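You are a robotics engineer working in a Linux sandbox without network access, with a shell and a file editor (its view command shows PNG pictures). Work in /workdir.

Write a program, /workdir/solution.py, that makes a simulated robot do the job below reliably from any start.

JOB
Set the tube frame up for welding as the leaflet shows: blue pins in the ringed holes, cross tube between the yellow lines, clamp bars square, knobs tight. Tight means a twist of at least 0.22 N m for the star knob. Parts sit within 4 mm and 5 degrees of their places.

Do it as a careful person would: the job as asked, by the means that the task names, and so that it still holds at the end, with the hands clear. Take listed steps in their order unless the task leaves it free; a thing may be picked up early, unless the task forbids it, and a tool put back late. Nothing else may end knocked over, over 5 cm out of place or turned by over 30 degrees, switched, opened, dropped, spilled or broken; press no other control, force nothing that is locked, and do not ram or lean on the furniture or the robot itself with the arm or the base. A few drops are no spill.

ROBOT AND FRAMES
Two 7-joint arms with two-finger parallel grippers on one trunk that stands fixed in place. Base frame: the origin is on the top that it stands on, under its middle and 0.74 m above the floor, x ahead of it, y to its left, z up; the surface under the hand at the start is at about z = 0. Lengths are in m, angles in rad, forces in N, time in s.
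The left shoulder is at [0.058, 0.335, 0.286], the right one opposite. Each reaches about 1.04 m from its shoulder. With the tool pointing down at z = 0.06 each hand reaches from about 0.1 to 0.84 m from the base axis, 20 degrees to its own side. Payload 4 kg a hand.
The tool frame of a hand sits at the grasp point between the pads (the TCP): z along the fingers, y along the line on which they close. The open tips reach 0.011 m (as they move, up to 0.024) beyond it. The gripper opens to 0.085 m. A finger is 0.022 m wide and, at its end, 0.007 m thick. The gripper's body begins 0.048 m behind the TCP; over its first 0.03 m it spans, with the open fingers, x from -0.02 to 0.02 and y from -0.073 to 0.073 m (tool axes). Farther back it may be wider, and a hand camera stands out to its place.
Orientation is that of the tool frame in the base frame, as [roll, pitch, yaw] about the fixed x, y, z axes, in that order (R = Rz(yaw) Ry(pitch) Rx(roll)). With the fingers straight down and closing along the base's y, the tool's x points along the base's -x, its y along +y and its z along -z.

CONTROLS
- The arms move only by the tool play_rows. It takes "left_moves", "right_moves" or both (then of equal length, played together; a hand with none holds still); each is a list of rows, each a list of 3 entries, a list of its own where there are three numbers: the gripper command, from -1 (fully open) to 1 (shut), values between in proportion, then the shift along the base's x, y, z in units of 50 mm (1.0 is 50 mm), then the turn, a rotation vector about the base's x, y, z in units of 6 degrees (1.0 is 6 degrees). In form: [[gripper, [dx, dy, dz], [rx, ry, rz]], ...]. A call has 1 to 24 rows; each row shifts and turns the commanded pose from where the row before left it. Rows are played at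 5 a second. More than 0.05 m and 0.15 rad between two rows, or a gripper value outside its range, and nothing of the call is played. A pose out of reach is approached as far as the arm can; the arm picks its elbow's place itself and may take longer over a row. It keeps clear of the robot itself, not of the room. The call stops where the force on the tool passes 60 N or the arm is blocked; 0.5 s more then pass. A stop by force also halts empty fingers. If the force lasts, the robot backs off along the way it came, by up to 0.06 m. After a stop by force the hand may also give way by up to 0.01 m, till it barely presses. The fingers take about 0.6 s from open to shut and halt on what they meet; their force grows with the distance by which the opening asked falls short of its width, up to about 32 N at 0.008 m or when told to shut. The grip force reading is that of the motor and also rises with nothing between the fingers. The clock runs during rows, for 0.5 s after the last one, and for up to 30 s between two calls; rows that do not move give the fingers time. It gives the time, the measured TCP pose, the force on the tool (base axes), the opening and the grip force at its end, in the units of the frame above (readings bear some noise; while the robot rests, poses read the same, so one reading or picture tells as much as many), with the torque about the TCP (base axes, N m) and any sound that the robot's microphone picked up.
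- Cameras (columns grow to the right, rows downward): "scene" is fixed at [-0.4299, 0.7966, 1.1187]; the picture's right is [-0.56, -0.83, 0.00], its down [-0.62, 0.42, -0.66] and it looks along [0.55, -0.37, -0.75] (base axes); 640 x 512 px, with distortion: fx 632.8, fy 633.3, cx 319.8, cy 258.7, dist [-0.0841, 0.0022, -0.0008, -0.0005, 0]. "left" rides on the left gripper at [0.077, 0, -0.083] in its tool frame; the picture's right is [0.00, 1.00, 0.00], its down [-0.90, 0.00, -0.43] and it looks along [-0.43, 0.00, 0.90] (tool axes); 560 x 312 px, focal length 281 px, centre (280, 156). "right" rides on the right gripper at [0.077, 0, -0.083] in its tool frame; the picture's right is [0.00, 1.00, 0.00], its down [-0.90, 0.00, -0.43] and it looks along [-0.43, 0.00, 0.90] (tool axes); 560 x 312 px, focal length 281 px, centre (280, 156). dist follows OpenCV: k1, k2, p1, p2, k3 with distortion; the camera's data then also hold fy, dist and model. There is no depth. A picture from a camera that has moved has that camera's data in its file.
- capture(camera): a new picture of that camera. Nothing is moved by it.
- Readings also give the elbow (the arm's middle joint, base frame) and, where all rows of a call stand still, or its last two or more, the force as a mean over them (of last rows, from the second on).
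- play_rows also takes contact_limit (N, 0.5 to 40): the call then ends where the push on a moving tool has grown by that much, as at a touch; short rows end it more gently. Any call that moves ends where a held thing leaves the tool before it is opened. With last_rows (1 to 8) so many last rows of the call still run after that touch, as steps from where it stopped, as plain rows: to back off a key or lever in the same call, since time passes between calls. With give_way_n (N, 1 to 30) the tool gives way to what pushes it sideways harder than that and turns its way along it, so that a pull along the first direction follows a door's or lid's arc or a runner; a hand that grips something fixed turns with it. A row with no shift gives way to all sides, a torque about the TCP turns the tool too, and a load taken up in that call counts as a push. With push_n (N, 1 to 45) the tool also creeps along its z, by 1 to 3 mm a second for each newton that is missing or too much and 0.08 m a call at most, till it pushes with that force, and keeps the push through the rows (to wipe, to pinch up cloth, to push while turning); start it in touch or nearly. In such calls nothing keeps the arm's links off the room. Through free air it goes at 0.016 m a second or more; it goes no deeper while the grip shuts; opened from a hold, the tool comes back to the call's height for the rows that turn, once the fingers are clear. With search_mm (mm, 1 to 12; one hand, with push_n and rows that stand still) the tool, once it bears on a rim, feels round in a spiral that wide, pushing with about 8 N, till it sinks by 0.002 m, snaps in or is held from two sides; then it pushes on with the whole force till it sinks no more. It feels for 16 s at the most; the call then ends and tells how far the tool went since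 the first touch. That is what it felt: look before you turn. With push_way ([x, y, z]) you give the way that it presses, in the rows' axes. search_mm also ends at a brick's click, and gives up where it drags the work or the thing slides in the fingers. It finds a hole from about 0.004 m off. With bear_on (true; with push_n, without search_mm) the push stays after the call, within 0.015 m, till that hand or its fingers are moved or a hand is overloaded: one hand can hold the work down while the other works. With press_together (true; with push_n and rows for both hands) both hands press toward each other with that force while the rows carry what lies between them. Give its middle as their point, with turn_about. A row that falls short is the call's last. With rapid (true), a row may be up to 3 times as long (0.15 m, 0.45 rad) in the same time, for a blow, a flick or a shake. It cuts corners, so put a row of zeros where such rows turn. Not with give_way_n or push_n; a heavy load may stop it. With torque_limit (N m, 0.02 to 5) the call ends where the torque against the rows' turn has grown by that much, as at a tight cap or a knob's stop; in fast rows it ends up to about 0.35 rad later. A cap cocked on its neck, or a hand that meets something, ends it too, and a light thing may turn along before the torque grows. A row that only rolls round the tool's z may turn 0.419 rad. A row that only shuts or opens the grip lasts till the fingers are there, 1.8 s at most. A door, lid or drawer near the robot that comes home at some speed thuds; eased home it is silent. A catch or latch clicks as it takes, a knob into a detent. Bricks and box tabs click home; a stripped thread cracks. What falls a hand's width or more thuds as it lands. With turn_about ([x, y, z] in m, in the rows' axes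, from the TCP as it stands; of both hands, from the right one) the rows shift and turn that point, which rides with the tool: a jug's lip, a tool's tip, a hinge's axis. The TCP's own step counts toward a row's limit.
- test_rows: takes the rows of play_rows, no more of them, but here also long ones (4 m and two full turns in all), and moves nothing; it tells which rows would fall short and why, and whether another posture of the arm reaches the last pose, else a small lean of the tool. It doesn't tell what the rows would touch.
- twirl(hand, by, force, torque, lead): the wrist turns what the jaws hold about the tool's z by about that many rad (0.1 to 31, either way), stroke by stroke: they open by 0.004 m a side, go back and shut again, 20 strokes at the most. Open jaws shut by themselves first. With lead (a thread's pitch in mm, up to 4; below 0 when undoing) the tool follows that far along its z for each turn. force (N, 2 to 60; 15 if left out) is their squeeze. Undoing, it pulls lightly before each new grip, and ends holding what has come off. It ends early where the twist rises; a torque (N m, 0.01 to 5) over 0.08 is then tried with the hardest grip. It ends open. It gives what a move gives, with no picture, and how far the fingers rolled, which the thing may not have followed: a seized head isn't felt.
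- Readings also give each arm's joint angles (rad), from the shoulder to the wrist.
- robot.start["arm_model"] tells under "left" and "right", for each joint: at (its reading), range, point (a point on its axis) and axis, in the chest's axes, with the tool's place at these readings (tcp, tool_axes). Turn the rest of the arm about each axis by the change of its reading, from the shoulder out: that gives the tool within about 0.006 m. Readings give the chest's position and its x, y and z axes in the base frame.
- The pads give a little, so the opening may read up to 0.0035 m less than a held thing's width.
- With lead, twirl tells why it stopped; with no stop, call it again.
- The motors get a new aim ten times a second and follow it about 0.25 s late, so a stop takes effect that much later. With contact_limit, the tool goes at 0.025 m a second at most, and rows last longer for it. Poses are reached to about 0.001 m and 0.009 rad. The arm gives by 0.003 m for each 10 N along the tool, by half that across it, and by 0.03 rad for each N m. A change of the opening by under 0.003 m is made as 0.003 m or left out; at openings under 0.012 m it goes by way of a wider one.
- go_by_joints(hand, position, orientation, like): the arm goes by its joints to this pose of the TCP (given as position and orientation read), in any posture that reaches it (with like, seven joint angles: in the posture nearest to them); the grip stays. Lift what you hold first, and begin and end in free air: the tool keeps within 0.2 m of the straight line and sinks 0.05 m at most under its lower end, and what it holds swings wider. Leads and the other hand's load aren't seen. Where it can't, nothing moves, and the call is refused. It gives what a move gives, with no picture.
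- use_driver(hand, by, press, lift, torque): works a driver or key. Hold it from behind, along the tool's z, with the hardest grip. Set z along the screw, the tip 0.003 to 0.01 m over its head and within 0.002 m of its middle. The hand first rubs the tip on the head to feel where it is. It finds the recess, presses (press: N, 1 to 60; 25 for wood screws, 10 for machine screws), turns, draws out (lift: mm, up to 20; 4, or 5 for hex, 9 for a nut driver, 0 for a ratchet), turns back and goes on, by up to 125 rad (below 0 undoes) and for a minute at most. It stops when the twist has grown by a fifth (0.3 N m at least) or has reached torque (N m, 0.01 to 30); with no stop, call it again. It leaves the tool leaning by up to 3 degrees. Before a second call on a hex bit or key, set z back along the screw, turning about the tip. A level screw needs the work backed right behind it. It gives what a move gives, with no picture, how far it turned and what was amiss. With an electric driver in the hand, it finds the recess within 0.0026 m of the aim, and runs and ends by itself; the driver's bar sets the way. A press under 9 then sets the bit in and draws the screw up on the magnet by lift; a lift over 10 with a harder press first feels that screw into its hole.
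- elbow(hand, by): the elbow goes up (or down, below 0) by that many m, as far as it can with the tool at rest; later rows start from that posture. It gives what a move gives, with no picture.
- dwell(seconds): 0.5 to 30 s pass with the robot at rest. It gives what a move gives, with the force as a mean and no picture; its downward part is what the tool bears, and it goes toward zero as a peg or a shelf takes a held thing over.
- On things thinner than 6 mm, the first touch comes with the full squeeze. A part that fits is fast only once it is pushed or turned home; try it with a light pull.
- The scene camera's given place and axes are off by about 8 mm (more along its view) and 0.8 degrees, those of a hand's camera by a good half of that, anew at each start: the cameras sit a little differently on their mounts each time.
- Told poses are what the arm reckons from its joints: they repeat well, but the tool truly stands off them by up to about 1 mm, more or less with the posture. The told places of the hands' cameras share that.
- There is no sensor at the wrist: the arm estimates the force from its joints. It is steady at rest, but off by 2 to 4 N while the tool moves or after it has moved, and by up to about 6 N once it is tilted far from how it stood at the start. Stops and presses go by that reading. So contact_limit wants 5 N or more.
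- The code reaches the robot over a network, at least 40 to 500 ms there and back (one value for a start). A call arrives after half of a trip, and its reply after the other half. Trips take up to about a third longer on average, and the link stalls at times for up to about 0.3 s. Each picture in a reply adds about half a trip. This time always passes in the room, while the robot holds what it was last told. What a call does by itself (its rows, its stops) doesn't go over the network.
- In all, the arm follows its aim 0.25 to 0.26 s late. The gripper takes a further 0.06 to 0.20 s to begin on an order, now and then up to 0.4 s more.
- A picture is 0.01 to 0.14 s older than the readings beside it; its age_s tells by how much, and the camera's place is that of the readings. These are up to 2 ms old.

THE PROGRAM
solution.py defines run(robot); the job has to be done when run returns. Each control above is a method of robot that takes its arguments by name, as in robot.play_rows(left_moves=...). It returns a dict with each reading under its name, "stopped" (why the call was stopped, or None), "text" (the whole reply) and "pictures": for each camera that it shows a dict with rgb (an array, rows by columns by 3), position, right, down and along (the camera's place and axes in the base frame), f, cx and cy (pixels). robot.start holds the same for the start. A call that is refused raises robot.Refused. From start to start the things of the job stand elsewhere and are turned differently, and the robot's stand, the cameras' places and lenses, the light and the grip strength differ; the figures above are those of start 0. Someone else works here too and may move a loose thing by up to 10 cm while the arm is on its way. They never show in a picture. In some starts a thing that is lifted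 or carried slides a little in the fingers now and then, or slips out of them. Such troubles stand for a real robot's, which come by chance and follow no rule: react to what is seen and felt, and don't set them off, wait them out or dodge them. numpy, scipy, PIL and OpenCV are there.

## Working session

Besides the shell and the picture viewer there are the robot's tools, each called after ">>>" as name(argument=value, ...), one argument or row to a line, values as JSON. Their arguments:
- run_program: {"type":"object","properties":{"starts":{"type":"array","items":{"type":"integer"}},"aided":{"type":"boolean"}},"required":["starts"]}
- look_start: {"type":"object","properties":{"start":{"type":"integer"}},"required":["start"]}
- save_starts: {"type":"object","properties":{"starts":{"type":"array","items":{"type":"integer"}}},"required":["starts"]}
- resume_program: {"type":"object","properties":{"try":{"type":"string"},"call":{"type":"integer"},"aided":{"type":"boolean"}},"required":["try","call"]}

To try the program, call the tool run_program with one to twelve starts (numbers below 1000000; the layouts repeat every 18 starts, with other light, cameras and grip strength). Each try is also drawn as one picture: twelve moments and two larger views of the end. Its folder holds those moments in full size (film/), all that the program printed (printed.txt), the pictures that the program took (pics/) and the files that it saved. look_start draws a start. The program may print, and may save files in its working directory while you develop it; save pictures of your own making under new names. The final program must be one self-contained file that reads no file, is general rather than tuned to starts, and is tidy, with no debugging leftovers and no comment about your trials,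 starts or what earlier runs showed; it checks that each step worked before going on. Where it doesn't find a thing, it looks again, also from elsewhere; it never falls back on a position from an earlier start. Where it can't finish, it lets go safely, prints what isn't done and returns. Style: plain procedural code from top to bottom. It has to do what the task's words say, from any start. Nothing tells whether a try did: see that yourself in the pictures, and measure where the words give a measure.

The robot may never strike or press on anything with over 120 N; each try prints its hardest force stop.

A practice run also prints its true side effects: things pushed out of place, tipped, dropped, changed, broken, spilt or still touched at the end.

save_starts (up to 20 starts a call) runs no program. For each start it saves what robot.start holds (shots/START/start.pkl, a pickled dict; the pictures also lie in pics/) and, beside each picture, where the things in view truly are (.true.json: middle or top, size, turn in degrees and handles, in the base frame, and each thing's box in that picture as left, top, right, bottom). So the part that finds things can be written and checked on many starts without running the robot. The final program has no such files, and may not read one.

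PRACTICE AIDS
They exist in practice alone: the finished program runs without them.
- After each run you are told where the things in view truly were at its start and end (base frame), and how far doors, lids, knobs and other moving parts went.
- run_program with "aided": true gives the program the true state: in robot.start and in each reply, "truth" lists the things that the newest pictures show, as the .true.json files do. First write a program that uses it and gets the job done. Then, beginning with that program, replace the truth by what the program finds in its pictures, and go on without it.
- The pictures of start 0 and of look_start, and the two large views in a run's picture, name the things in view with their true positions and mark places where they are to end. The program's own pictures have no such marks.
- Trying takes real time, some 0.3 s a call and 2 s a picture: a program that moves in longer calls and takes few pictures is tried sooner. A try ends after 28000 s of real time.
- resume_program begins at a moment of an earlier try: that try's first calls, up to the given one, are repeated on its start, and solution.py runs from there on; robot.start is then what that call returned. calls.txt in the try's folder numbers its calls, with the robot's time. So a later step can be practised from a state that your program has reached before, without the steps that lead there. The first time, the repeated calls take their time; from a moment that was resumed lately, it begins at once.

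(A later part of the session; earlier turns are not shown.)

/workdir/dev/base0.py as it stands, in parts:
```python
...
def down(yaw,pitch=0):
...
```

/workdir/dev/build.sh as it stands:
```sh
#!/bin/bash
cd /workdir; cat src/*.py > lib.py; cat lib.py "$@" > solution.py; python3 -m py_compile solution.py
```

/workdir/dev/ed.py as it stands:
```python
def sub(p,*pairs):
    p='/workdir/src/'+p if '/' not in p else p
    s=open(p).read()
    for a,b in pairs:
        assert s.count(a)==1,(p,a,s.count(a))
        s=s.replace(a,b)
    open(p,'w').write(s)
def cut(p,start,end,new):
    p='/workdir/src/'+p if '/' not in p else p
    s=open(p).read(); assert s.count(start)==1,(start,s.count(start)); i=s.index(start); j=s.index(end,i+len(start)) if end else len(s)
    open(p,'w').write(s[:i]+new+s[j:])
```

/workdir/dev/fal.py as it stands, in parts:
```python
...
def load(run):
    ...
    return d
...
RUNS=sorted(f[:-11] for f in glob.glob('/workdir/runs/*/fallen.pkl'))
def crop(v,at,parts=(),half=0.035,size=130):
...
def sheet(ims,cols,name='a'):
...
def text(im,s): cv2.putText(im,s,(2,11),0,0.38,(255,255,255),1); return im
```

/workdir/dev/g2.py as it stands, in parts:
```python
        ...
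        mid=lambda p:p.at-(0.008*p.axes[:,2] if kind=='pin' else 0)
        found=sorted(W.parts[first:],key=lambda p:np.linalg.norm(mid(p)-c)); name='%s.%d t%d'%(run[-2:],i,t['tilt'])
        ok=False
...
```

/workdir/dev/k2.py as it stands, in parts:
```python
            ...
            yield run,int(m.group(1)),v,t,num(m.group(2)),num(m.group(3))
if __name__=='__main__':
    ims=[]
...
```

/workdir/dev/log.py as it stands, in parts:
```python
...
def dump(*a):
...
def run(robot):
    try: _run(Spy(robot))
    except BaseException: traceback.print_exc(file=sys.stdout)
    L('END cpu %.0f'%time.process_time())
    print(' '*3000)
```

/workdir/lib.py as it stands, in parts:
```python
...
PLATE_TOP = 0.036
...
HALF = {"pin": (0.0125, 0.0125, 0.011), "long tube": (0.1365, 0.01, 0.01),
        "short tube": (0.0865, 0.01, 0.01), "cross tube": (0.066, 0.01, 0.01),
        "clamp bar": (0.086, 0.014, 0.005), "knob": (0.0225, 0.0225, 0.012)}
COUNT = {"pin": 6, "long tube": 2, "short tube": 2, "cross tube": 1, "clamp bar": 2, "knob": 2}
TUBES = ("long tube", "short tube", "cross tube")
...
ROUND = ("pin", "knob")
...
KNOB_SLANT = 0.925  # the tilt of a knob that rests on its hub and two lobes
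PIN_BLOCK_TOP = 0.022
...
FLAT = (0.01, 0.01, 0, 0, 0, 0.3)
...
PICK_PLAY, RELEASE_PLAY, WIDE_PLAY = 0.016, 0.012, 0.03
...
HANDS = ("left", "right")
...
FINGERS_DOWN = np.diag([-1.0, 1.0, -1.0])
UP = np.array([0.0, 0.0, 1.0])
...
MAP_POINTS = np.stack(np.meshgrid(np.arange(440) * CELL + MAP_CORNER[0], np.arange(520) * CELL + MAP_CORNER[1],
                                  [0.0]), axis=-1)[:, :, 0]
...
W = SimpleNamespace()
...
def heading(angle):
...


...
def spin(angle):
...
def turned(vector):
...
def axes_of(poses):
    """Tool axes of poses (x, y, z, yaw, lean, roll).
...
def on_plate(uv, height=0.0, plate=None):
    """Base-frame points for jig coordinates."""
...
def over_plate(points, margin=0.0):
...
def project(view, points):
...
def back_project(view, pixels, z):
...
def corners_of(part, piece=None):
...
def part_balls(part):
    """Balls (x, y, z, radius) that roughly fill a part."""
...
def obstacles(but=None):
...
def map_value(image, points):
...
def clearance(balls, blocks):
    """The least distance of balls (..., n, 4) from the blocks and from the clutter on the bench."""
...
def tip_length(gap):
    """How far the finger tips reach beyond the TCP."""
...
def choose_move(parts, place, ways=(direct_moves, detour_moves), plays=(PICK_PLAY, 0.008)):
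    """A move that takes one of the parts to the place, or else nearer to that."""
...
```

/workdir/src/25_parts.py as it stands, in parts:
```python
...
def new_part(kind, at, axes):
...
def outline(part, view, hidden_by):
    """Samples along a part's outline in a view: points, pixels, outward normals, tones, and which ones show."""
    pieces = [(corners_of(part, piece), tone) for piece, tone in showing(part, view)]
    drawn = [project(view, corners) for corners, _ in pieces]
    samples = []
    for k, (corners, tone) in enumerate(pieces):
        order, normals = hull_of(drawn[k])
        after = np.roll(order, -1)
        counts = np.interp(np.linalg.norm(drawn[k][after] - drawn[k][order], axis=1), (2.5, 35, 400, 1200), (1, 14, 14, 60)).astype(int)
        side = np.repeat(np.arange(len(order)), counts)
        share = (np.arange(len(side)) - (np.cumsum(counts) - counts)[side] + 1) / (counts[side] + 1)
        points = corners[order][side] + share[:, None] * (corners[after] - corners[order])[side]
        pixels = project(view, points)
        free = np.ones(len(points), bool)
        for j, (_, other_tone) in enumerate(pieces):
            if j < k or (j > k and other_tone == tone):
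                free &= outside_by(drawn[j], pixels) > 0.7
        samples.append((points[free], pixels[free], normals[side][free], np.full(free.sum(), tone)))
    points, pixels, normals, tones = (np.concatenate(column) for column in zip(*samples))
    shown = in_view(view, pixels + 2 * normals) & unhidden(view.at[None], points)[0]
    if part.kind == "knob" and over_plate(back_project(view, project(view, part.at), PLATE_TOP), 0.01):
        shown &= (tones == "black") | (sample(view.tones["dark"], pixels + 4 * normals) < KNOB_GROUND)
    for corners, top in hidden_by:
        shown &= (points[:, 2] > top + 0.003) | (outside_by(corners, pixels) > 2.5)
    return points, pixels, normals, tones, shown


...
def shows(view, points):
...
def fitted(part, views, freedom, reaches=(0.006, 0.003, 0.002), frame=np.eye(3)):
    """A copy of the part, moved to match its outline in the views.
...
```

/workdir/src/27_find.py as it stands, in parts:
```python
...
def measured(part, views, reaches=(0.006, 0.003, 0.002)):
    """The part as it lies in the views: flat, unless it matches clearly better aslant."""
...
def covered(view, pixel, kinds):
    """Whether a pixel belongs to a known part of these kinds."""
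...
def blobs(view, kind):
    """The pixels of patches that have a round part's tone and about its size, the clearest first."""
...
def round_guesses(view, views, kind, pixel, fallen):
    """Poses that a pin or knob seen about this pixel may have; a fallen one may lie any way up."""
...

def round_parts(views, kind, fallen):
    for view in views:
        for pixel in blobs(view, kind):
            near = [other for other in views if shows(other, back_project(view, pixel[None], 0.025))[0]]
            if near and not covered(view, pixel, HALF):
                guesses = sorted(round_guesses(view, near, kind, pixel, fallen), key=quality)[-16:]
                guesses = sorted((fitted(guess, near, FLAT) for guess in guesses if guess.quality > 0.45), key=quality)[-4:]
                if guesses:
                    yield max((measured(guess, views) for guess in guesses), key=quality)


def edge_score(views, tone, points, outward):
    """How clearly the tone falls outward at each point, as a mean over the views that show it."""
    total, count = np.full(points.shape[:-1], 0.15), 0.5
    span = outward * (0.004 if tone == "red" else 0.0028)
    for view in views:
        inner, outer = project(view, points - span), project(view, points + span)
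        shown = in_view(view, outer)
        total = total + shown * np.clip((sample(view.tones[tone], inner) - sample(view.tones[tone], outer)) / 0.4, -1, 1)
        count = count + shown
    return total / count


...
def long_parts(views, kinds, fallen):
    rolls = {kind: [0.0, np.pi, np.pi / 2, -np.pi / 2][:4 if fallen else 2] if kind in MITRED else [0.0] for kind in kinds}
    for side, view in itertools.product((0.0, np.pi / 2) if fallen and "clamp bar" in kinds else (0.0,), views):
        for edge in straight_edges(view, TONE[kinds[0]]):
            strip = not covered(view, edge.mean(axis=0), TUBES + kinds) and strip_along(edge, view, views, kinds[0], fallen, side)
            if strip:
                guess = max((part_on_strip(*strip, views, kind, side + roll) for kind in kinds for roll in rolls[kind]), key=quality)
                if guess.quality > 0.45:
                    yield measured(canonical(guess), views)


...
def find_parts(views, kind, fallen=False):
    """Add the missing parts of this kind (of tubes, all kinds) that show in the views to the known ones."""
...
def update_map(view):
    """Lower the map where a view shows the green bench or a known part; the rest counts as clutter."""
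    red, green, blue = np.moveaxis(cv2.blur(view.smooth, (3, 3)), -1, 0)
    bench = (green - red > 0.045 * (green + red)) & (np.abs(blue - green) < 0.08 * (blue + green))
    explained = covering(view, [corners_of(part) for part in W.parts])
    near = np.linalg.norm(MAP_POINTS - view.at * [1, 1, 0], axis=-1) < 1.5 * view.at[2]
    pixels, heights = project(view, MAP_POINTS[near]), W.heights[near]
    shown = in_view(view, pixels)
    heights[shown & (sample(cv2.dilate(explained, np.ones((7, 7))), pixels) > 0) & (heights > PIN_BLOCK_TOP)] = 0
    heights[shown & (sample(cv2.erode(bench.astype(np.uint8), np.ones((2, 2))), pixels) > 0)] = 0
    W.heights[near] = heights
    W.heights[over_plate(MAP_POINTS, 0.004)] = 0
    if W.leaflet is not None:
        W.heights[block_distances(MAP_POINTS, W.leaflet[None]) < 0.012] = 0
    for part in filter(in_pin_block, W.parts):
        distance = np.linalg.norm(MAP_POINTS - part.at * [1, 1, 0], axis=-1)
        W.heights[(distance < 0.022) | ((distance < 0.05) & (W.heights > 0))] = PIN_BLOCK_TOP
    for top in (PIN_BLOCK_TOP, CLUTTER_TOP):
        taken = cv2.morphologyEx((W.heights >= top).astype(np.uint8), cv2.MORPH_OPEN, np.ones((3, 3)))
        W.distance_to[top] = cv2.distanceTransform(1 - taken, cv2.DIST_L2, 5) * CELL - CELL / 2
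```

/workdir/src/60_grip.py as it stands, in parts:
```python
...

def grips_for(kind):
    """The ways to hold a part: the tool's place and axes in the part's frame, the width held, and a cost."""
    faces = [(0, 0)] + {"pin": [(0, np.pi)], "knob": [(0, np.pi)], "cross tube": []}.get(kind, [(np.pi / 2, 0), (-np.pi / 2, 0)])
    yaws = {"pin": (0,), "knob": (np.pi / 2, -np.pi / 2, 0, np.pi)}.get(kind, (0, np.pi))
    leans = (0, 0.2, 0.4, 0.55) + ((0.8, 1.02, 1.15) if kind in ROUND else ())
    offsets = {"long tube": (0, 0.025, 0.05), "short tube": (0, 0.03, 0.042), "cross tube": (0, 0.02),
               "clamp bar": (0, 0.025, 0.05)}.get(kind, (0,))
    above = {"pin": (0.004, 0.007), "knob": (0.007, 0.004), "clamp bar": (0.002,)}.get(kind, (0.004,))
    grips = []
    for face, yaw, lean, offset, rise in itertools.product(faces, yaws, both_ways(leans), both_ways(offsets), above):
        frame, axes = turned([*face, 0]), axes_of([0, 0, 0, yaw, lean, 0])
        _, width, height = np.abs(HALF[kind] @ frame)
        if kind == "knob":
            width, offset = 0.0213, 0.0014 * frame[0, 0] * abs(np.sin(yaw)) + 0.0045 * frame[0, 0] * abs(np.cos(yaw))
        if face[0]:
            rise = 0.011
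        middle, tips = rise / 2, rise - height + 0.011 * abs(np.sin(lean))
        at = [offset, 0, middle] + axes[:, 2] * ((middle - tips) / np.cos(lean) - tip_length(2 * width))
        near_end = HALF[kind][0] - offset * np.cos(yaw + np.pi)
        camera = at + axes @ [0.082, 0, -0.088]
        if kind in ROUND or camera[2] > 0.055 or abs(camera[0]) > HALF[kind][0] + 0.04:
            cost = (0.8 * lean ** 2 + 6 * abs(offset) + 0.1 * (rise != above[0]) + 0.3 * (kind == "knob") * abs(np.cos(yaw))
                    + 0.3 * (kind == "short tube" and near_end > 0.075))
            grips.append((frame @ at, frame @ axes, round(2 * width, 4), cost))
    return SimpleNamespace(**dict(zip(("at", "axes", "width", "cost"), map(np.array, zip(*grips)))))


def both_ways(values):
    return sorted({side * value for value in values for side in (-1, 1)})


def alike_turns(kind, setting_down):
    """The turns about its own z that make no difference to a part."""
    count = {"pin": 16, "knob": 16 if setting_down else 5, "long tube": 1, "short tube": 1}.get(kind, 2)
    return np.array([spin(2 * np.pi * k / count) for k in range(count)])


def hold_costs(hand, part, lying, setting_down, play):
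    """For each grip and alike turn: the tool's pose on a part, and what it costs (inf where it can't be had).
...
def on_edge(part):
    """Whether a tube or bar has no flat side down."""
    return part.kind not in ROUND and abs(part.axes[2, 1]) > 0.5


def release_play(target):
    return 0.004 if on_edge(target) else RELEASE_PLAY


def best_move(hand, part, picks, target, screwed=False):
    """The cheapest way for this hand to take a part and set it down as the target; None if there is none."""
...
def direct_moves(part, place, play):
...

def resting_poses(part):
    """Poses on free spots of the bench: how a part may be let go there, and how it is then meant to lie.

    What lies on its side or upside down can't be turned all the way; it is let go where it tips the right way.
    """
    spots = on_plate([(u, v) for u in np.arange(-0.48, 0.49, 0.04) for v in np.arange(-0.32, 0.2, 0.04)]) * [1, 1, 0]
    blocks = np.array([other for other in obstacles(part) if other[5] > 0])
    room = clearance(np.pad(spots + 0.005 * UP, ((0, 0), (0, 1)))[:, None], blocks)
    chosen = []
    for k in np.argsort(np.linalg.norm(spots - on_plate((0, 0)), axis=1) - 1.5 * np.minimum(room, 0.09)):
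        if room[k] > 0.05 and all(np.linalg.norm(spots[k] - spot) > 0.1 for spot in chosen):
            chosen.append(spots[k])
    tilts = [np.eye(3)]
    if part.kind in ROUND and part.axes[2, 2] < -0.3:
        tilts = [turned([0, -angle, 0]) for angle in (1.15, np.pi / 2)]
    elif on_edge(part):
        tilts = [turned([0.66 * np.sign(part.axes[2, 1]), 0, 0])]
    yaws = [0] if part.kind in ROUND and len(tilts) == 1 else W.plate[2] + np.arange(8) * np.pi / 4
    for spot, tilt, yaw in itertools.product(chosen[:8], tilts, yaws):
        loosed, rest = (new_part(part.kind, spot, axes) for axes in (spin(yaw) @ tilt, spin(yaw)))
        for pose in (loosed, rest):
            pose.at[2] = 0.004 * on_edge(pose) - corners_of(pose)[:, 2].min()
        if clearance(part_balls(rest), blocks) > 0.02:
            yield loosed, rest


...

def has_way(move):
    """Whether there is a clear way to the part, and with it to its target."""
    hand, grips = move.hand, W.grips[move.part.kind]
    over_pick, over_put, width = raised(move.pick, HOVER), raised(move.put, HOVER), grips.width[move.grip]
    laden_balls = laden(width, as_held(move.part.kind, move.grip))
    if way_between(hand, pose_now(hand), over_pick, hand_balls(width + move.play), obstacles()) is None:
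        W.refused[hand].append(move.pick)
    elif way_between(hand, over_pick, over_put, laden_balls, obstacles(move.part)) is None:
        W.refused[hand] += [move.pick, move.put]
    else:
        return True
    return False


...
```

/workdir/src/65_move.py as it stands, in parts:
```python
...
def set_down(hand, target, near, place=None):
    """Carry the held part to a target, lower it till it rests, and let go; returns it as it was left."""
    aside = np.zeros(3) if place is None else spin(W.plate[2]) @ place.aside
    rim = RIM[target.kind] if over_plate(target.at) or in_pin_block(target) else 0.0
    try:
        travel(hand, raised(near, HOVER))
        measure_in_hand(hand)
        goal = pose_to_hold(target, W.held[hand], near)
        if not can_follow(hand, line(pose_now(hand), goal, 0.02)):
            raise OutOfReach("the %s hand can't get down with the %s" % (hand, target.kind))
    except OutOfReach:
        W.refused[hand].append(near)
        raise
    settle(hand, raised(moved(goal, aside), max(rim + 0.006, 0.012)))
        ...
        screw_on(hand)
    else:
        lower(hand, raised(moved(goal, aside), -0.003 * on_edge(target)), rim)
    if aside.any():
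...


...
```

View /workdir/view/a.png

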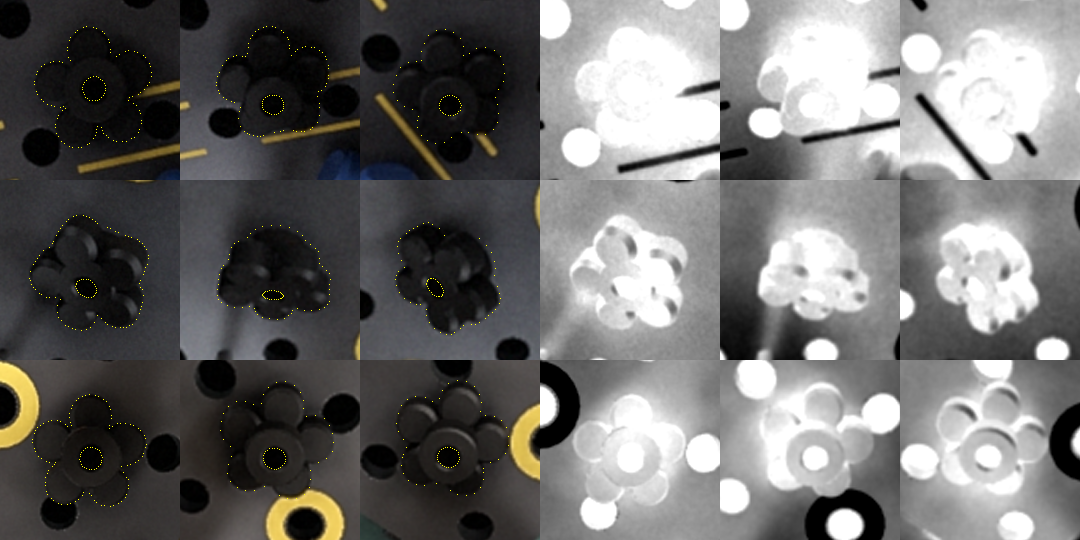

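```bash
cd /workdir && python - <<'E'
import sys; sys.path.insert(0,'dev')
from ed import *
sub('25_parts.py',('''    if part.kind == "knob" and over_plate(back_project(view, project(view, part.at), PLATE_TOP), 0.01):
''','''    if part.kind == "knob" and part.at[2] > PLATE_TOP + 0.025:
'''))
cut('27_find.py','def round_parts(','def edge_score','''def round_part_at(view, views, kind, pixel, fallen):
    """The pin or knob that matches best about this pixel, in a list that is empty if none matches."""
    near = [other for other in views if shows(other, back_project(view, pixel[None], 0.025))[0]]
    guesses = sorted(round_guesses(view, near, kind, pixel, fallen), key=quality)[-16:]
    guesses = sorted((fitted(guess, near, FLAT) for guess in guesses if guess.quality > 0.45), key=quality)[-4:]
    return sorted((measured(guess, views) for guess in guesses), key=quality)[-1:]


def round_parts(views, kind, fallen):
    for view in views:
        for pixel in blobs(view, kind):
            if not covered(view, pixel, HALF):
                yield from round_part_at(view, views, kind, pixel, fallen)


''')
E
dev/build.sh; cat > dev/g5.py <<'E'
from fal import *
import os,copy
def scene(run):
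    d=load(run); f=run+'/scene.pkl'
    if os.path.exists(f) and 'fresh' not in sys.argv:
        W.parts,W.heights,W.distance_to,names=pickle.load(open(f,'rb')); return d,names
    far=[view(j) for j in d['far']]; W.parts=[new_part(k,a,x) for k,a,x in d['homes'] if k in TUBES]; names=[]; allv=[]
    for i,s in enumerate(d['samples']):
        vs=[view(j) for j in s['views']][:2]; c=np.array(s['t']['centre']); allv+=vs
        if len(vs)<2: continue
        if s['kind'] in ROUND: ps=round_part_at(vs[0],vs,s['kind'],project(vs[0],c),True)
        else: ps=[p for p in long_parts(vs,(s['kind'],),True) if p.quality>.7 and np.linalg.norm(p.at-c)<.03][:1]
        if ps: W.parts+=ps; names.append(('%s.%d t%d'%(run[-2:],i,s['t']['tilt']),len(W.parts)-1,i))
    for kind in ('pin','clamp bar','knob'): find_parts(far,kind)
    for v in allv: update_map(v)
    for p in W.parts: p.views=[None]*len(p.views)
    pickle.dump((W.parts,W.heights,W.distance_to,names),open(f,'wb')); return d,names
if __name__=='__main__':
  ims=[]
  for run in RUNS:
    d,names=scene(run)
    for name,k,i in names:
        if len(sys.argv)>1 and sys.argv[1]!='fresh' and name.split()[0] not in sys.argv and W.parts[k].kind not in sys.argv: continue
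        p=W.parts[k]; place=[pl for pl in W.places if pl.kind==p.kind][i%COUNT[p.kind]]; W.refused={h:[] for h in HANDS}; t0=time.process_time()
        try:
            m=choose_move([p],place); print(name,p.kind,m.hand,'direct' if m.place else 'DETOUR up %.2f'%m.target.axes[2,2],'cost %.1f'%m.cost,'w',W.grips[p.kind].width[m.grip],'play',m.play,'pick',m.pick[4:].round(2),'put',m.put[4:].round(2),'cpu %.0f'%(time.process_time()-t0))
        except Trouble as e:
            print(name,p.kind,'NO WAY','cpu %.0f'%(time.process_time()-t0)); v=view(d['samples'][i]['views'][0]); ims.append(text(crop(v,p.at,[p],.07,200),name))
            g=back_project(v,np.indices(v.rgb.shape[:2])[::-1].transpose(1,2,0),0.0); v.rgb=np.repeat((map_value(W.heights.astype(np.float32),g)*4000).astype(np.uint8)[...,None],3,2); v.rgb[over_plate(g),0]=120; ims.append(crop(v,p.at,[p],.07,200))
  if ims: sheet(ims,8)
E
python dev/g5.py
```

```text
56.0 t90 pin left direct cost 2.9 w 0.025 play 0.016 pick [0.42 0.  ] put [-1.15 -0.  ] cpu 0
56.1 t0 pin right direct cost 0.1 w 0.025 play 0.016 pick [-0.2 -0. ] put [-0.2  0. ] cpu 0
56.2 t79 pin left direct cost 3.5 w 0.025 play 0.016 pick [-0.5  -0.45] put [ 1.02 -0.  ] cpu 0
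56.3 t90 pin left direct cost 2.3 w 0.025 play 0.016 pick [-0.55  0.  ] put [1.02 0.  ] cpu 0
56.4 t90 pin left direct cost 3.8 w 0.025 play 0.008 pick [-0.5   0.45] put [1.02 0.  ] cpu 0
56.5 t180 knob left DETOUR up 0.00 cost 2.0 w 0.0426 play 0.016 pick [-0.8  0. ] put [ 0.77 -0.  ] cpu 4
56.6 t56 knob right DETOUR up 1.00 cost 1.9 w 0.0426 play 0.016 pick [0.13 0.  ] put [-0.8  0. ] cpu 3
57.0 t90 pin left direct cost 2.4 w 0.025 play 0.016 pick [-0.55  0.  ] put [1.02 0.  ] cpu 0
57.1 t0 pin right direct cost 0.1 w 0.025 play 0.016 pick [-0.2 -0. ] put [-0.2  0. ] cpu 0
57.2 t90 pin NO WAY cpu 1
57.3 t90 pin NO WAY cpu 0
57.4 t90 pin NO WAY cpu 0
57.5 t180 knob left DETOUR up 0.00 cost 2.5 w 0.0426 play 0.016 pick [ 0.55 -0.  ] put [-1.02  0.  ] cpu 10
57.6 t180 knob left DETOUR up 0.00 cost 3.0 w 0.0426 play 0.016 pick [-0.8  0. ] put [ 0.77 -0.  ] cpu 3
58.0 t0 pin left direct cost 0.1 w 0.025 play 0.016 pick [ 0. -0.] put [-0.  0.] cpu 0
58.1 t91 pin NO WAY cpu 1
58.2 t90 pin left direct cost 4.3 w 0.025 play 0.016 pick [-0.5  -0.45] put [1.02 0.  ] cpu 0
58.3 t0 pin right direct cost 0.1 w 0.025 play 0.016 pick [0.2 0. ] put [0.2 0. ] cpu 0
58.4 t90 pin NO WAY cpu 1
58.5 t180 knob left DETOUR up 0.00 cost 2.0 w 0.0426 play 0.016 pick [ 0.55 -0.  ] put [-1.02  0.  ] cpu 11
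58.6 t53 knob left DETOUR up 1.00 cost 1.9 w 0.0426 play 0.016 pick [-0.13 -0.  ] put [0.8 0. ] cpu 3
59.0 t151 knob right DETOUR up 0.00 cost 2.2 w 0.0426 play 0.016 pick [0.8 0. ] put [-0.77 -0.  ] cpu 5
61.0 t90 pin left direct cost 4.5 w 0.025 play 0.016 pick [0.39 0.43] put [-1.15 -0.  ] cpu 0
61.1 t0 pin left direct cost 0.2 w 0.025 play 0.016 pick [ 0.2 -0. ] put [0.2 0. ] cpu 0
61.2 t90 pin NO WAY cpu 0
61.3 t163 clamp bar left direct cost 0.9 w 0.028 play 0.016 pick [ 0.48 -0.1 ] put [0.2 0. ] cpu 0
61.4 t46 knob NO WAY cpu 0
61.5 t70 knob NO WAY cpu 0
62.0 t177 knob right DETOUR up 0.00 cost 1.4 w 0.0426 play 0.016 pick [0.55 0.  ] put [-1.02  0.  ] cpu 2
62.1 t180 pin left DETOUR up 0.00 cost 3.2 w 0.025 play 0.016 pick [0.4 0. ] put [-1.17 -0.  ] cpu 3
62.2 t90 pin NO WAY cpu 0
62.3 t90 pin NO WAY cpu 1
62.4 t0 pin right direct cost 0.0 w 0.025 play 0.016 pick [0. 0.] put [-0.  0.] cpu 0
62.5 t90 pin right direct cost 4.6 w 0.025 play 0.016 pick [ 0.5  -0.45] put [-1.02 -0.  ] cpu 0
62.6 t90 clamp bar left DETOUR up 0.79 cost 4.9 w 0.01 play 0.016 pick [0.4 0. ] put [0.24 0.95] cpu 1
62.7 t36 knob right direct cost 0.7 w 0.0426 play 0.016 pick [0.65 0.17] put [-0.  0.] cpu 0
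63.0 t2 pin right direct cost 0.1 w 0.025 play 0.016 pick [0.2 0. ] put [0.2 0. ] cpu 0
63.1 t90 pin NO WAY cpu 0
63.2 t0 knob right direct cost 0.0 w 0.0426 play 0.016 pick [-0.  0.] put [-0.  0.] cpu 0
63.3 t53 knob left DETOUR up 1.00 cost 3.0 w 0.0426 play 0.016 pick [-0.34  0.26] put [0.55 0.  ] cpu 3
64.0 t90 pin NO WAY cpu 0
64.1 t90 pin right direct cost 2.4 w 0.025 play 0.016 pick [0.42 0.  ] put [-1.15 -0.  ] cpu 0
64.2 t90 pin left direct cost 1.5 w 0.025 play 0.016 pick [-0.77  0.  ] put [0.8 0. ] cpu 0
64.3 t90 pin NO WAY cpu 1
64.4 t180 pin right DETOUR up 0.00 cost 1.9 w 0.025 play 0.016 pick [0.8 0. ] put [-0.77  0.  ] cpu 3
64.5 t53 knob right DETOUR up 1.00 cost 1.4 w 0.0426 play 0.016 pick [-0.38  0.  ] put [0.55 0.  ] cpu 3
64.6 t0 knob left direct cost 0.1 w 0.0426 play 0.016 pick [0. 0.] put [-0.  0.] cpu 0
65.0 t0 pin right direct cost 0.1 w 0.025 play 0.016 pick [-0.2 -0. ] put [-0.2  0. ] cpu 0
65.2 t90 pin NO WAY cpu 0
65.3 t0 pin right direct cost 0.0 w 0.025 play 0.016 pick [-0. -0.] put [-0.  0.] cpu 0
65.4 t90 pin NO WAY cpu 0
65.5 t90 clamp bar left DETOUR up 0.79 cost 3.6 w 0.01 play 0.016 pick [-0.  0.] put [-0.    0.91] cpu 1
65.6 t180 knob right DETOUR up 0.00 cost 2.3 w 0.0426 play 0.016 pick [0.55 0.  ] put [-1.02 -0.  ] cpu 2
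65.7 t46 knob right DETOUR up 1.00 cost 0.6 w 0.0426 play 0.016 pick [0.3 0. ] put [-0.55 -0.  ] cpu 3
```

View /workdir/view/a.png

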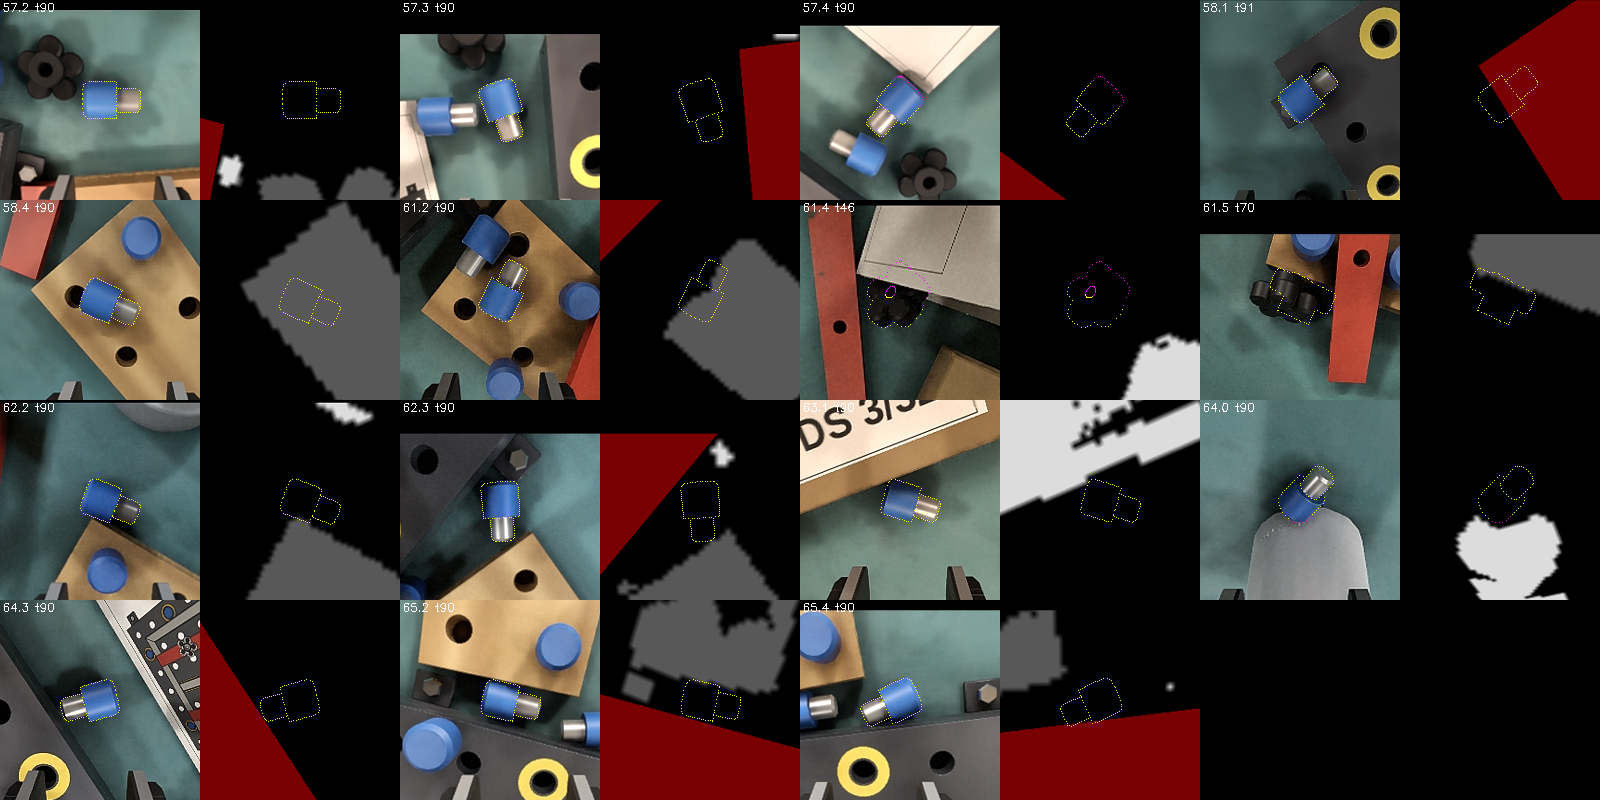

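```bash
cd /workdir && python - <<'E'
import sys; sys.path.insert(0,'dev')
from ed import *
sub('60_grip.py',('((0.8, 1.02, 1.15) if kind in ROUND else ())','((0.8, 1.02, 1.15, 1.37, 1.57) if kind in ROUND else ())'),
('''"long tube": (0, 0.025, 0.05), "short tube": (0, 0.03, 0.042), "cross tube": (0, 0.02),
               "clamp bar": (0, 0.025, 0.05)}''','''"long tube": (0, 0.025, 0.05, 0.08), "short tube": (0, 0.03, 0.042), "cross tube": (0, 0.02, 0.05),
               "clamp bar": (0, 0.025, 0.05, 0.072)}'''),
('''            grips.append((frame @ at, frame @ axes, round(2 * width, 4), cost))
''','''            grips.append((frame @ at, frame @ axes, round(2 * width, 4), cost + 2 * (abs(offset) > 0.06)))
    for side, offset in itertools.product((-1, 1), (0, -0.005, 0.005)) if kind == "pin" else ():
        end_to_end = turned([side * np.pi / 2, 0, 0]) @ FINGERS_DOWN
        grips.append(([offset, 0, -0.008] + end_to_end[:, 2] * (0.005 - tip_length(0.038)), end_to_end, 0.038, 2.7))
'''))
cut('60_grip.py','def resting_poses(','def has_way','''def free_spots(part):
    """Free spots of the bench, the handiest first."""
    spots = on_plate([(u, v) for u in np.arange(-0.48, 0.49, 0.04) for v in np.arange(-0.32, 0.2, 0.04)]) * [1, 1, 0]
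    room = clearance(np.pad(spots + 0.005 * UP, ((0, 0), (0, 1)))[:, None], things_on_bench(part))
    chosen = []
    for k in np.argsort(np.linalg.norm(spots - on_plate((0, 0)), axis=1) - 1.5 * np.minimum(room, 0.09)):
        if room[k] > 0.05 and all(np.linalg.norm(spots[k] - spot) > 0.1 for spot in chosen):
            chosen.append(spots[k])
    return chosen[:8]


def things_on_bench(but):
    return np.array([other for other in obstacles(but) if other[5] > 0])


def rests_for(part):
    """How a part may be let go on the bench, and how it then lies, as turns from upright; the best first.

    What lies on its side or upside down can't be turned all the way; it is let go where it tips the right way.
    """
    if part.kind in ROUND:
        tilts = [(0, 0), (np.pi / 2, np.pi / 2)] if part.kind == "pin" else [(0, 0), (KNOB_SLANT,) * 2, (1.35, KNOB_SLANT)]
        return [(turned([0, -loosed, 0]), turned([0, -rest, 0])) for loosed, rest in tilts + [(np.pi, np.pi)]]
    rolls = np.array([(0, 0), (0.66, 0), (np.pi / 2, np.pi / 2)]) * np.sign(part.axes[2, 1])
    return [(turned([loosed, 0, 0]), turned([rest, 0, 0])) for loosed, rest in (rolls[1:] if on_edge(part) else rolls[:1])]


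def detour_moves(part, place, play):
    """Moves to a free spot, where the part lies better and can be got at."""
    picks, moves = {hand: hold_costs(hand, part, part, False, play) for hand in HANDS}, []
    hands = [hand for hand in HANDS if np.isfinite(picks[hand][1]).any()]
    for rank, turns in enumerate(rests_for(part) if hands else ()):
        yaws = [0] if part.kind in ROUND and abs(turns[0][2, 2]) > 0.99 else W.plate[2] + np.arange(8) * np.pi / 4
        for spot, yaw in itertools.product(free_spots(part), yaws):
            loosed, rest = (new_part(part.kind, spot, spin(yaw) @ turn) for turn in turns)
            for pose in (loosed, rest):
                pose.at[2] = 0.004 * tipping(pose) - corners_of(pose)[:, 2].min()
            if clearance(part_balls(rest), things_on_bench(part)) > 0.02:
                first = [move for move in (best_move(hand, part, picks[hand], loosed) for hand in hands) if move]
                onward = [move.cost for move in direct_moves(rest, place, PICK_PLAY)] if first else []
                for move in first:
                    move.cost += rank + min(onward, default=8.0)
                moves += first
            if sum(move.cost < 8.0 for move in moves) > 8:
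                return moves
    return moves


''')
sub('60_grip.py',('''def release_play(target):
    return 0.004 if on_edge(target) else RELEASE_PLAY
''','''def tipping(part):
    """Whether a tube or bar stands on a corner, so that it tips when it is let go."""
    return on_edge(part) and abs(part.axes[2, 1]) < 0.9


def release_play(target):
    return 0.004 if tipping(target) else RELEASE_PLAY
'''),('''    """Whether a tube or bar has no flat side down."""''','''    """Whether a tube or bar has rolled off the side that it belongs on."""'''))
sub('65_move.py',('    if on_edge(part):','    if tipping(part):'),('-0.003 * on_edge(target)','-0.003 * tipping(target)'))
sub('27_find.py',('''    W.heights[over_plate(MAP_POINTS, 0.004)] = 0
''','''    W.heights[over_plate(MAP_POINTS, 0.03) & (W.heights > 0)] = PIN_BLOCK_TOP
    W.heights[over_plate(MAP_POINTS, 0.004)] = 0
'''))
E
dev/build.sh; python dev/g5.py fresh | grep -v "direct"
```

```text
56.5 t180 knob left DETOUR up 0.22 cost 5.8 w 0.0426 play 0.016 pick [ 0.8 -0. ] put [-0.99 -0.  ] cpu 17
56.6 t56 knob right DETOUR up 1.00 cost 1.9 w 0.0426 play 0.016 pick [0.13 0.  ] put [-0.8  0. ] cpu 5
57.2 t90 pin right DETOUR up 0.00 cost 4.3 w 0.025 play 0.016 pick [0.2 0. ] put [0.2 0. ] cpu 1
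57.3 t90 pin right DETOUR up 0.00 cost 4.5 w 0.025 play 0.016 pick [0.2 0. ] put [0.2 0. ] cpu 1
57.4 t90 pin right DETOUR up 0.00 cost 6.0 w 0.025 play 0.016 pick [ 0.2 -0. ] put [ 0.19 -0.4 ] cpu 1
57.5 t180 knob right DETOUR up -1.00 cost 12.0 w 0.0426 play 0.016 pick [ 0.2 -0. ] put [ 0.2 -0. ] cpu 12
57.6 t180 knob left DETOUR up -1.00 cost 12.2 w 0.0426 play 0.016 pick [ 0.4 -0. ] put [ 0.4 -0. ] cpu 12
58.1 t91 pin right DETOUR up 0.00 cost 4.5 w 0.025 play 0.016 pick [-0.2  0. ] put [-0.2  0. ] cpu 1
58.4 t90 pin right DETOUR up 0.00 cost 5.2 w 0.025 play 0.016 pick [0.2 0. ] put [ 0.2 -0. ] cpu 1
58.5 t180 knob right DETOUR up -1.00 cost 11.2 w 0.0426 play 0.016 pick [0.2 0. ] put [0.2 0. ] cpu 14
58.6 t53 knob left DETOUR up 1.00 cost 1.9 w 0.0426 play 0.016 pick [-0.13 -0.  ] put [0.8 0. ] cpu 5
59.0 t151 knob right DETOUR up 0.22 cost 6.0 w 0.0426 play 0.016 pick [0.8 0. ] put [-0.99 -0.  ] cpu 14
61.2 t90 pin right DETOUR up 0.00 cost 4.9 w 0.025 play 0.016 pick [-0.2 -0. ] put [-0.2 -0. ] cpu 1
61.4 t46 knob NO WAY cpu 0
61.5 t70 knob NO WAY cpu 1
62.0 t177 knob right DETOUR up 0.22 cost 5.1 w 0.0426 play 0.016 pick [0.8 0. ] put [-0.99  0.  ] cpu 19
62.1 t180 pin left DETOUR up 0.00 cost 5.5 w 0.025 play 0.016 pick [0.4 0. ] put [-1.17 -0.  ] cpu 3
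62.2 t90 pin left DETOUR up 0.00 cost 6.2 w 0.038 play 0.016 pick [0.39 0.  ] put [0.39 0.  ] cpu 2
62.3 t90 pin right DETOUR up 0.00 cost 6.6 w 0.025 play 0.016 pick [ 0.55 -0.  ] put [ 0.55 -0.  ] cpu 2
62.6 t90 clamp bar left DETOUR up 0.79 cost 4.9 w 0.01 play 0.016 pick [0.4 0. ] put [0.24 0.95] cpu 2
63.1 t90 pin right DETOUR up 0.00 cost 6.3 w 0.025 play 0.016 pick [ 0.5  -0.45] put [ 0.55 -0.  ] cpu 6
63.3 t53 knob left DETOUR up 1.00 cost 3.0 w 0.0426 play 0.016 pick [-0.34  0.26] put [0.55 0.  ] cpu 3
64.0 t90 pin right DETOUR up 0.00 cost 7.7 w 0.025 play 0.016 pick [0.14 0.8 ] put [0.2 0. ] cpu 6
64.3 t90 pin right DETOUR up 0.00 cost 4.6 w 0.025 play 0.016 pick [-0.2 -0. ] put [-0.2 -0. ] cpu 1
64.4 t180 pin right DETOUR up 0.00 cost 4.7 w 0.025 play 0.016 pick [-0.8 -0. ] put [ 0.77 -0.  ] cpu 4
64.5 t53 knob right DETOUR up 1.00 cost 1.3 w 0.0426 play 0.016 pick [-0.38  0.  ] put [0.55 0.  ] cpu 3
65.2 t90 pin NO WAY cpu 0
65.4 t90 pin left DETOUR up 0.00 cost 6.8 w 0.025 play 0.016 pick [0.19 0.4 ] put [0.2 0. ] cpu 2
65.5 t90 clamp bar left DETOUR up 0.79 cost 3.6 w 0.01 play 0.016 pick [-0.  0.] put [-0.    0.91] cpu 1
65.6 t180 knob left DETOUR up 0.22 cost 7.1 w 0.0426 play 0.016 pick [ 1.02 -0.  ] put [-0.72  0.52] cpu 21
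65.7 t46 knob right DETOUR up 1.00 cost 0.6 w 0.0426 play 0.016 pick [0.3 0. ] put [-0.55 -0.  ] cpu 6
```

```bash
cd /workdir && python - <<'E'
import sys; sys.path.insert(0,'dev')
from ed import *
cut('60_grip.py','def grips_for(kind):','def both_ways','''def grips_for(kind):
    """The ways to hold a part: the tool's place and axes in the part's frame, the width held, and a cost."""
    faces = [(0, 0)] + {"pin": [(0, np.pi)], "knob": [(0, np.pi)], "cross tube": []}.get(kind, [(np.pi / 2, 0), (-np.pi / 2, 0)])
    yaws = {"pin": (0,), "knob": (np.pi / 2, -np.pi / 2, 0, np.pi)}.get(kind, (0, np.pi))
    leans = (0, 0.2, 0.4, 0.55) + ((0.8, 1.02, 1.15, 1.37, 1.56) if kind in ROUND else ())
    offsets = {"long tube": (0, 0.025, 0.05, 0.08), "short tube": (0, 0.03, 0.042), "cross tube": (0, 0.02, 0.05),
               "clamp bar": (0, 0.025, 0.05, 0.072)}.get(kind, (0,))
    above = {"pin": (0.004, 0.007), "knob": (0.007, 0.004), "clamp bar": (0.002,)}.get(kind, (0.004,))
    grips = []
    for face, yaw, lean, offset, rise in itertools.product(faces, yaws, both_ways(leans), both_ways(offsets), above):
        frame, axes = turned([*face, 0]), axes_of([0, 0, 0, yaw, lean, 0])
        _, width, height = np.abs(HALF[kind] @ frame)
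        if face[0]:
            rise = 0.011
        tips = rise - height + 0.011 * abs(np.sin(lean))
        ahead = max((rise / 2 - tips) * abs(np.tan(lean)), 0.009 - 0.011 * np.cos(lean))
        if kind == "knob":
            three_lobes = abs(np.sin(yaw)) > 0.5
            width, offset = 0.0213, frame[0, 0] * (0.0014 if three_lobes else 0.0045)
            if (three_lobes and abs(lean) > (0.3 if face[1] else 0.5)) or (face[1] and rise > 0.005):
                continue
            if not three_lobes and abs(lean) > 0.3:
                ahead = max(ahead, 0.009 * np.cos(lean))
        at = [offset, 0, tips] + ahead * np.sign(lean) * heading(yaw) - tip_length(2 * width) * axes[:, 2]
        near_end = HALF[kind][0] - offset * np.cos(yaw + np.pi)
        camera = at + axes @ [0.082, 0, -0.088]
        if kind in ROUND or camera[2] > 0.055 or abs(camera[0]) > HALF[kind][0] + 0.04:
            cost = (0.8 * min(abs(lean), 1.15) ** 2 + 6 * abs(offset) + 2 * (abs(offset) > 0.06) + 0.1 * (rise != above[0])
                    + 0.3 * (kind == "knob") * abs(np.cos(yaw)) + 0.3 * (kind == "short tube" and near_end > 0.075))
            grips.append((frame @ at, frame @ axes, round(2 * width, 4), cost))
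    for side, offset in itertools.product((-1, 1), (0, -0.005, 0.005)) if kind == "pin" else ():
        end_to_end = turned([side * np.pi / 2, 0, 0]) @ FINGERS_DOWN
        grips.append(([offset, 0, -0.008] + end_to_end[:, 2] * (0.005 - tip_length(0.038)), end_to_end, 0.038, 2.0))
    return SimpleNamespace(**dict(zip(("at", "axes", "width", "cost"), map(np.array, zip(*grips)))))


''')
sub('60_grip.py',('''        tilts = [(0, 0), (np.pi / 2, np.pi / 2)] if part.kind == "pin" else [(0, 0), (KNOB_SLANT,) * 2, (1.35, KNOB_SLANT)]
        return [(turned([0, -loosed, 0]), turned([0, -rest, 0])) for loosed, rest in tilts + [(np.pi, np.pi)]]
''','''        tilts = (0, np.pi / 2, np.pi) if part.kind == "pin" else (0, KNOB_SLANT, np.pi / 2, np.pi)
        return [(turned([0, -tilt, 0]),) * 2 for tilt in tilts]
'''),
('''    What lies on its side or upside down can't be turned all the way; it is let go where it tips the right way.''',
'''    A tube or bar that has rolled over can't be turned all the way back; it is let go where it tips the right way.'''),
('''                    move.cost += rank + min(onward, default=8.0)
                moves += first
            if sum(move.cost < 8.0 for move in moves) > 8:
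                return moves
    return moves
''','''                    move.cost += rank + min(onward, default=4.0 if rest.axes[2, 2] > part.axes[2, 2] + 0.3 else 10.0)
                moves += first
            if sum(move.cost < 10.0 for move in moves) > 8:
                return moves
    return moves
'''))
E
dev/build.sh; python - <<'E'
import sys,importlib.util,numpy as np
sys.path.insert(0,'good'); import solution_018 as o, lib as n
for k in n.HALF:
    a,b=o.grips_for(k),n.grips_for(k)
    same=[np.min(np.abs(b.at-x).max(1)+np.abs(b.axes-y).max((1,2))+np.abs(b.cost-c))<1e-7 for x,y,c in zip(a.at,a.axes,a.cost)]
    print(k,len(a.at),len(b.at),sum(same))
E
python dev/g5.py | grep -v "t0 "
```

```text
pin 52 74 28
long tube 202 284 162
short tube 206 206 166
cross tube 42 68 42
clamp bar 206 288 190
knob 208 128 44
56.0 t90 pin left direct cost 1.5 w 0.025 play 0.016 pick [-0.77 -0.  ] put [0.8 0. ] cpu 0
56.2 t79 pin right DETOUR up 0.00 cost 4.4 w 0.025 play 0.016 pick [0.01 0.  ] put [ 0.01 -0.  ] cpu 1
56.3 t90 pin left direct cost 2.4 w 0.025 play 0.016 pick [ 0.55 -0.  ] put [-1.02 -0.  ] cpu 0
56.4 t90 pin left DETOUR up 0.00 cost 5.2 w 0.038 play 0.016 pick [0.39 0.  ] put [-0.  0.] cpu 3
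56.5 t180 knob left DETOUR up 0.00 cost 8.2 w 0.0426 play 0.016 pick [-0.8 -0. ] put [0.77 0.  ] cpu 8
56.6 t56 knob right DETOUR up 1.00 cost 2.2 w 0.0426 play 0.016 pick [0.13 0.  ] put [-0.8  0. ] cpu 2
57.0 t90 pin left direct cost 2.3 w 0.025 play 0.016 pick [-0.55  0.  ] put [1.02 0.  ] cpu 0
57.2 t90 pin left DETOUR up 0.00 cost 4.4 w 0.025 play 0.016 pick [-0.01  0.  ] put [-0.01  0.  ] cpu 2
57.3 t90 pin NO WAY cpu 0
57.4 t90 pin NO WAY cpu 0
57.5 t180 knob right DETOUR up 0.00 cost 8.2 w 0.0426 play 0.016 pick [-0.8  0. ] put [0.77 0.  ] cpu 5
57.6 t180 knob right DETOUR up 0.00 cost 8.8 w 0.0426 play 0.008 pick [ 0.55 -0.  ] put [-1.02  0.  ] cpu 7
58.1 t91 pin right DETOUR up 0.00 cost 3.8 w 0.025 play 0.016 pick [0.01 0.  ] put [ 0.01 -0.  ] cpu 2
58.2 t90 pin right DETOUR up 0.00 cost 4.5 w 0.025 play 0.016 pick [0.01 0.  ] put [ 0.01 -0.  ] cpu 1
58.4 t90 pin left DETOUR up 0.00 cost 4.4 w 0.025 play 0.016 pick [-0.55  0.  ] put [-0.55  0.  ] cpu 2
58.5 t180 knob right DETOUR up 0.00 cost 8.2 w 0.0426 play 0.016 pick [0.4 0. ] put [-1.17  0.  ] cpu 10
58.6 t53 knob left DETOUR up 1.00 cost 2.8 w 0.0426 play 0.016 pick [-0.09  0.  ] put [-1.02 -0.  ] cpu 7
59.0 t151 knob right DETOUR up -1.00 cost 13.2 w 0.0426 play 0.016 pick [-0.2  0. ] put [-0.2 -0. ] cpu 7
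61.0 t90 pin right DETOUR up 0.00 cost 5.8 w 0.038 play 0.016 pick [ 0.39 -0.  ] put [-0.  0.] cpu 2
61.2 t90 pin right DETOUR up 0.00 cost 5.3 w 0.025 play 0.008 pick [-0.2 -0. ] put [-0.2 -0. ] cpu 2
61.3 t163 clamp bar left direct cost 0.9 w 0.028 play 0.016 pick [ 0.48 -0.1 ] put [0.2 0. ] cpu 0
61.4 t46 knob NO WAY cpu 0
61.5 t70 knob NO WAY cpu 0
62.0 t177 knob left DETOUR up 0.00 cost 8.5 w 0.0426 play 0.016 pick [-0.8 -0. ] put [0.77 0.  ] cpu 8
62.1 t180 pin left DETOUR up 0.00 cost 5.5 w 0.025 play 0.016 pick [0.4 0. ] put [-1.17 -0.  ] cpu 3
62.2 t90 pin left DETOUR up 0.00 cost 5.5 w 0.038 play 0.016 pick [0.39 0.  ] put [0.39 0.  ] cpu 2
62.3 t90 pin left DETOUR up 0.00 cost 5.4 w 0.025 play 0.008 pick [0.2 0. ] put [ 0.2 -0. ] cpu 3
62.5 t90 pin left DETOUR up 0.00 cost 5.7 w 0.038 play 0.016 pick [0.39 0.  ] put [0.39 0.  ] cpu 2
62.6 t90 clamp bar left DETOUR up 0.79 cost 4.9 w 0.01 play 0.016 pick [0.4 0. ] put [0.24 0.95] cpu 1
62.7 t36 knob right direct cost 0.7 w 0.0426 play 0.016 pick [0.65 0.17] put [-0.  0.] cpu 0
63.0 t2 pin right direct cost 0.1 w 0.025 play 0.016 pick [0.2 0. ] put [0.2 0. ] cpu 0
63.1 t90 pin NO WAY cpu 0
63.3 t53 knob right DETOUR up 1.00 cost 3.6 w 0.0426 play 0.016 pick [-0.23  0.  ] put [-1.15  0.  ] cpu 18
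64.0 t90 pin NO WAY cpu 0
64.1 t90 pin left DETOUR up 0.00 cost 5.4 w 0.038 play 0.016 pick [-0.39 -0.  ] put [0.39 0.  ] cpu 1
64.2 t90 pin left direct cost 1.5 w 0.025 play 0.016 pick [-0.77  0.  ] put [0.8 0. ] cpu 0
64.3 t90 pin right DETOUR up 0.00 cost 4.0 w 0.025 play 0.016 pick [-0.01  0.  ] put [-0.01 -0.  ] cpu 2
64.4 t180 pin right DETOUR up 0.00 cost 6.0 w 0.025 play 0.016 pick [-1.15 -0.  ] put [ 0.42 -0.  ] cpu 1
64.5 t53 knob right DETOUR up 1.00 cost 1.5 w 0.0426 play 0.016 pick [ 0.13 -0.  ] put [-0.8  0. ] cpu 2
65.2 t90 pin NO WAY cpu 0
65.4 t90 pin NO WAY cpu 0
65.5 t90 clamp bar left DETOUR up 0.79 cost 3.6 w 0.01 play 0.016 pick [-0.  0.] put [-0.    0.91] cpu 1
65.6 t180 knob right DETOUR up 0.00 cost 7.9 w 0.0426 play 0.016 pick [0.55 0.  ] put [-1.02  0.  ] cpu 7
65.7 t46 knob right DETOUR up 1.00 cost 2.3 w 0.0426 play 0.016 pick [-0.45 -0.  ] put [0.4 0. ] cpu 2
```

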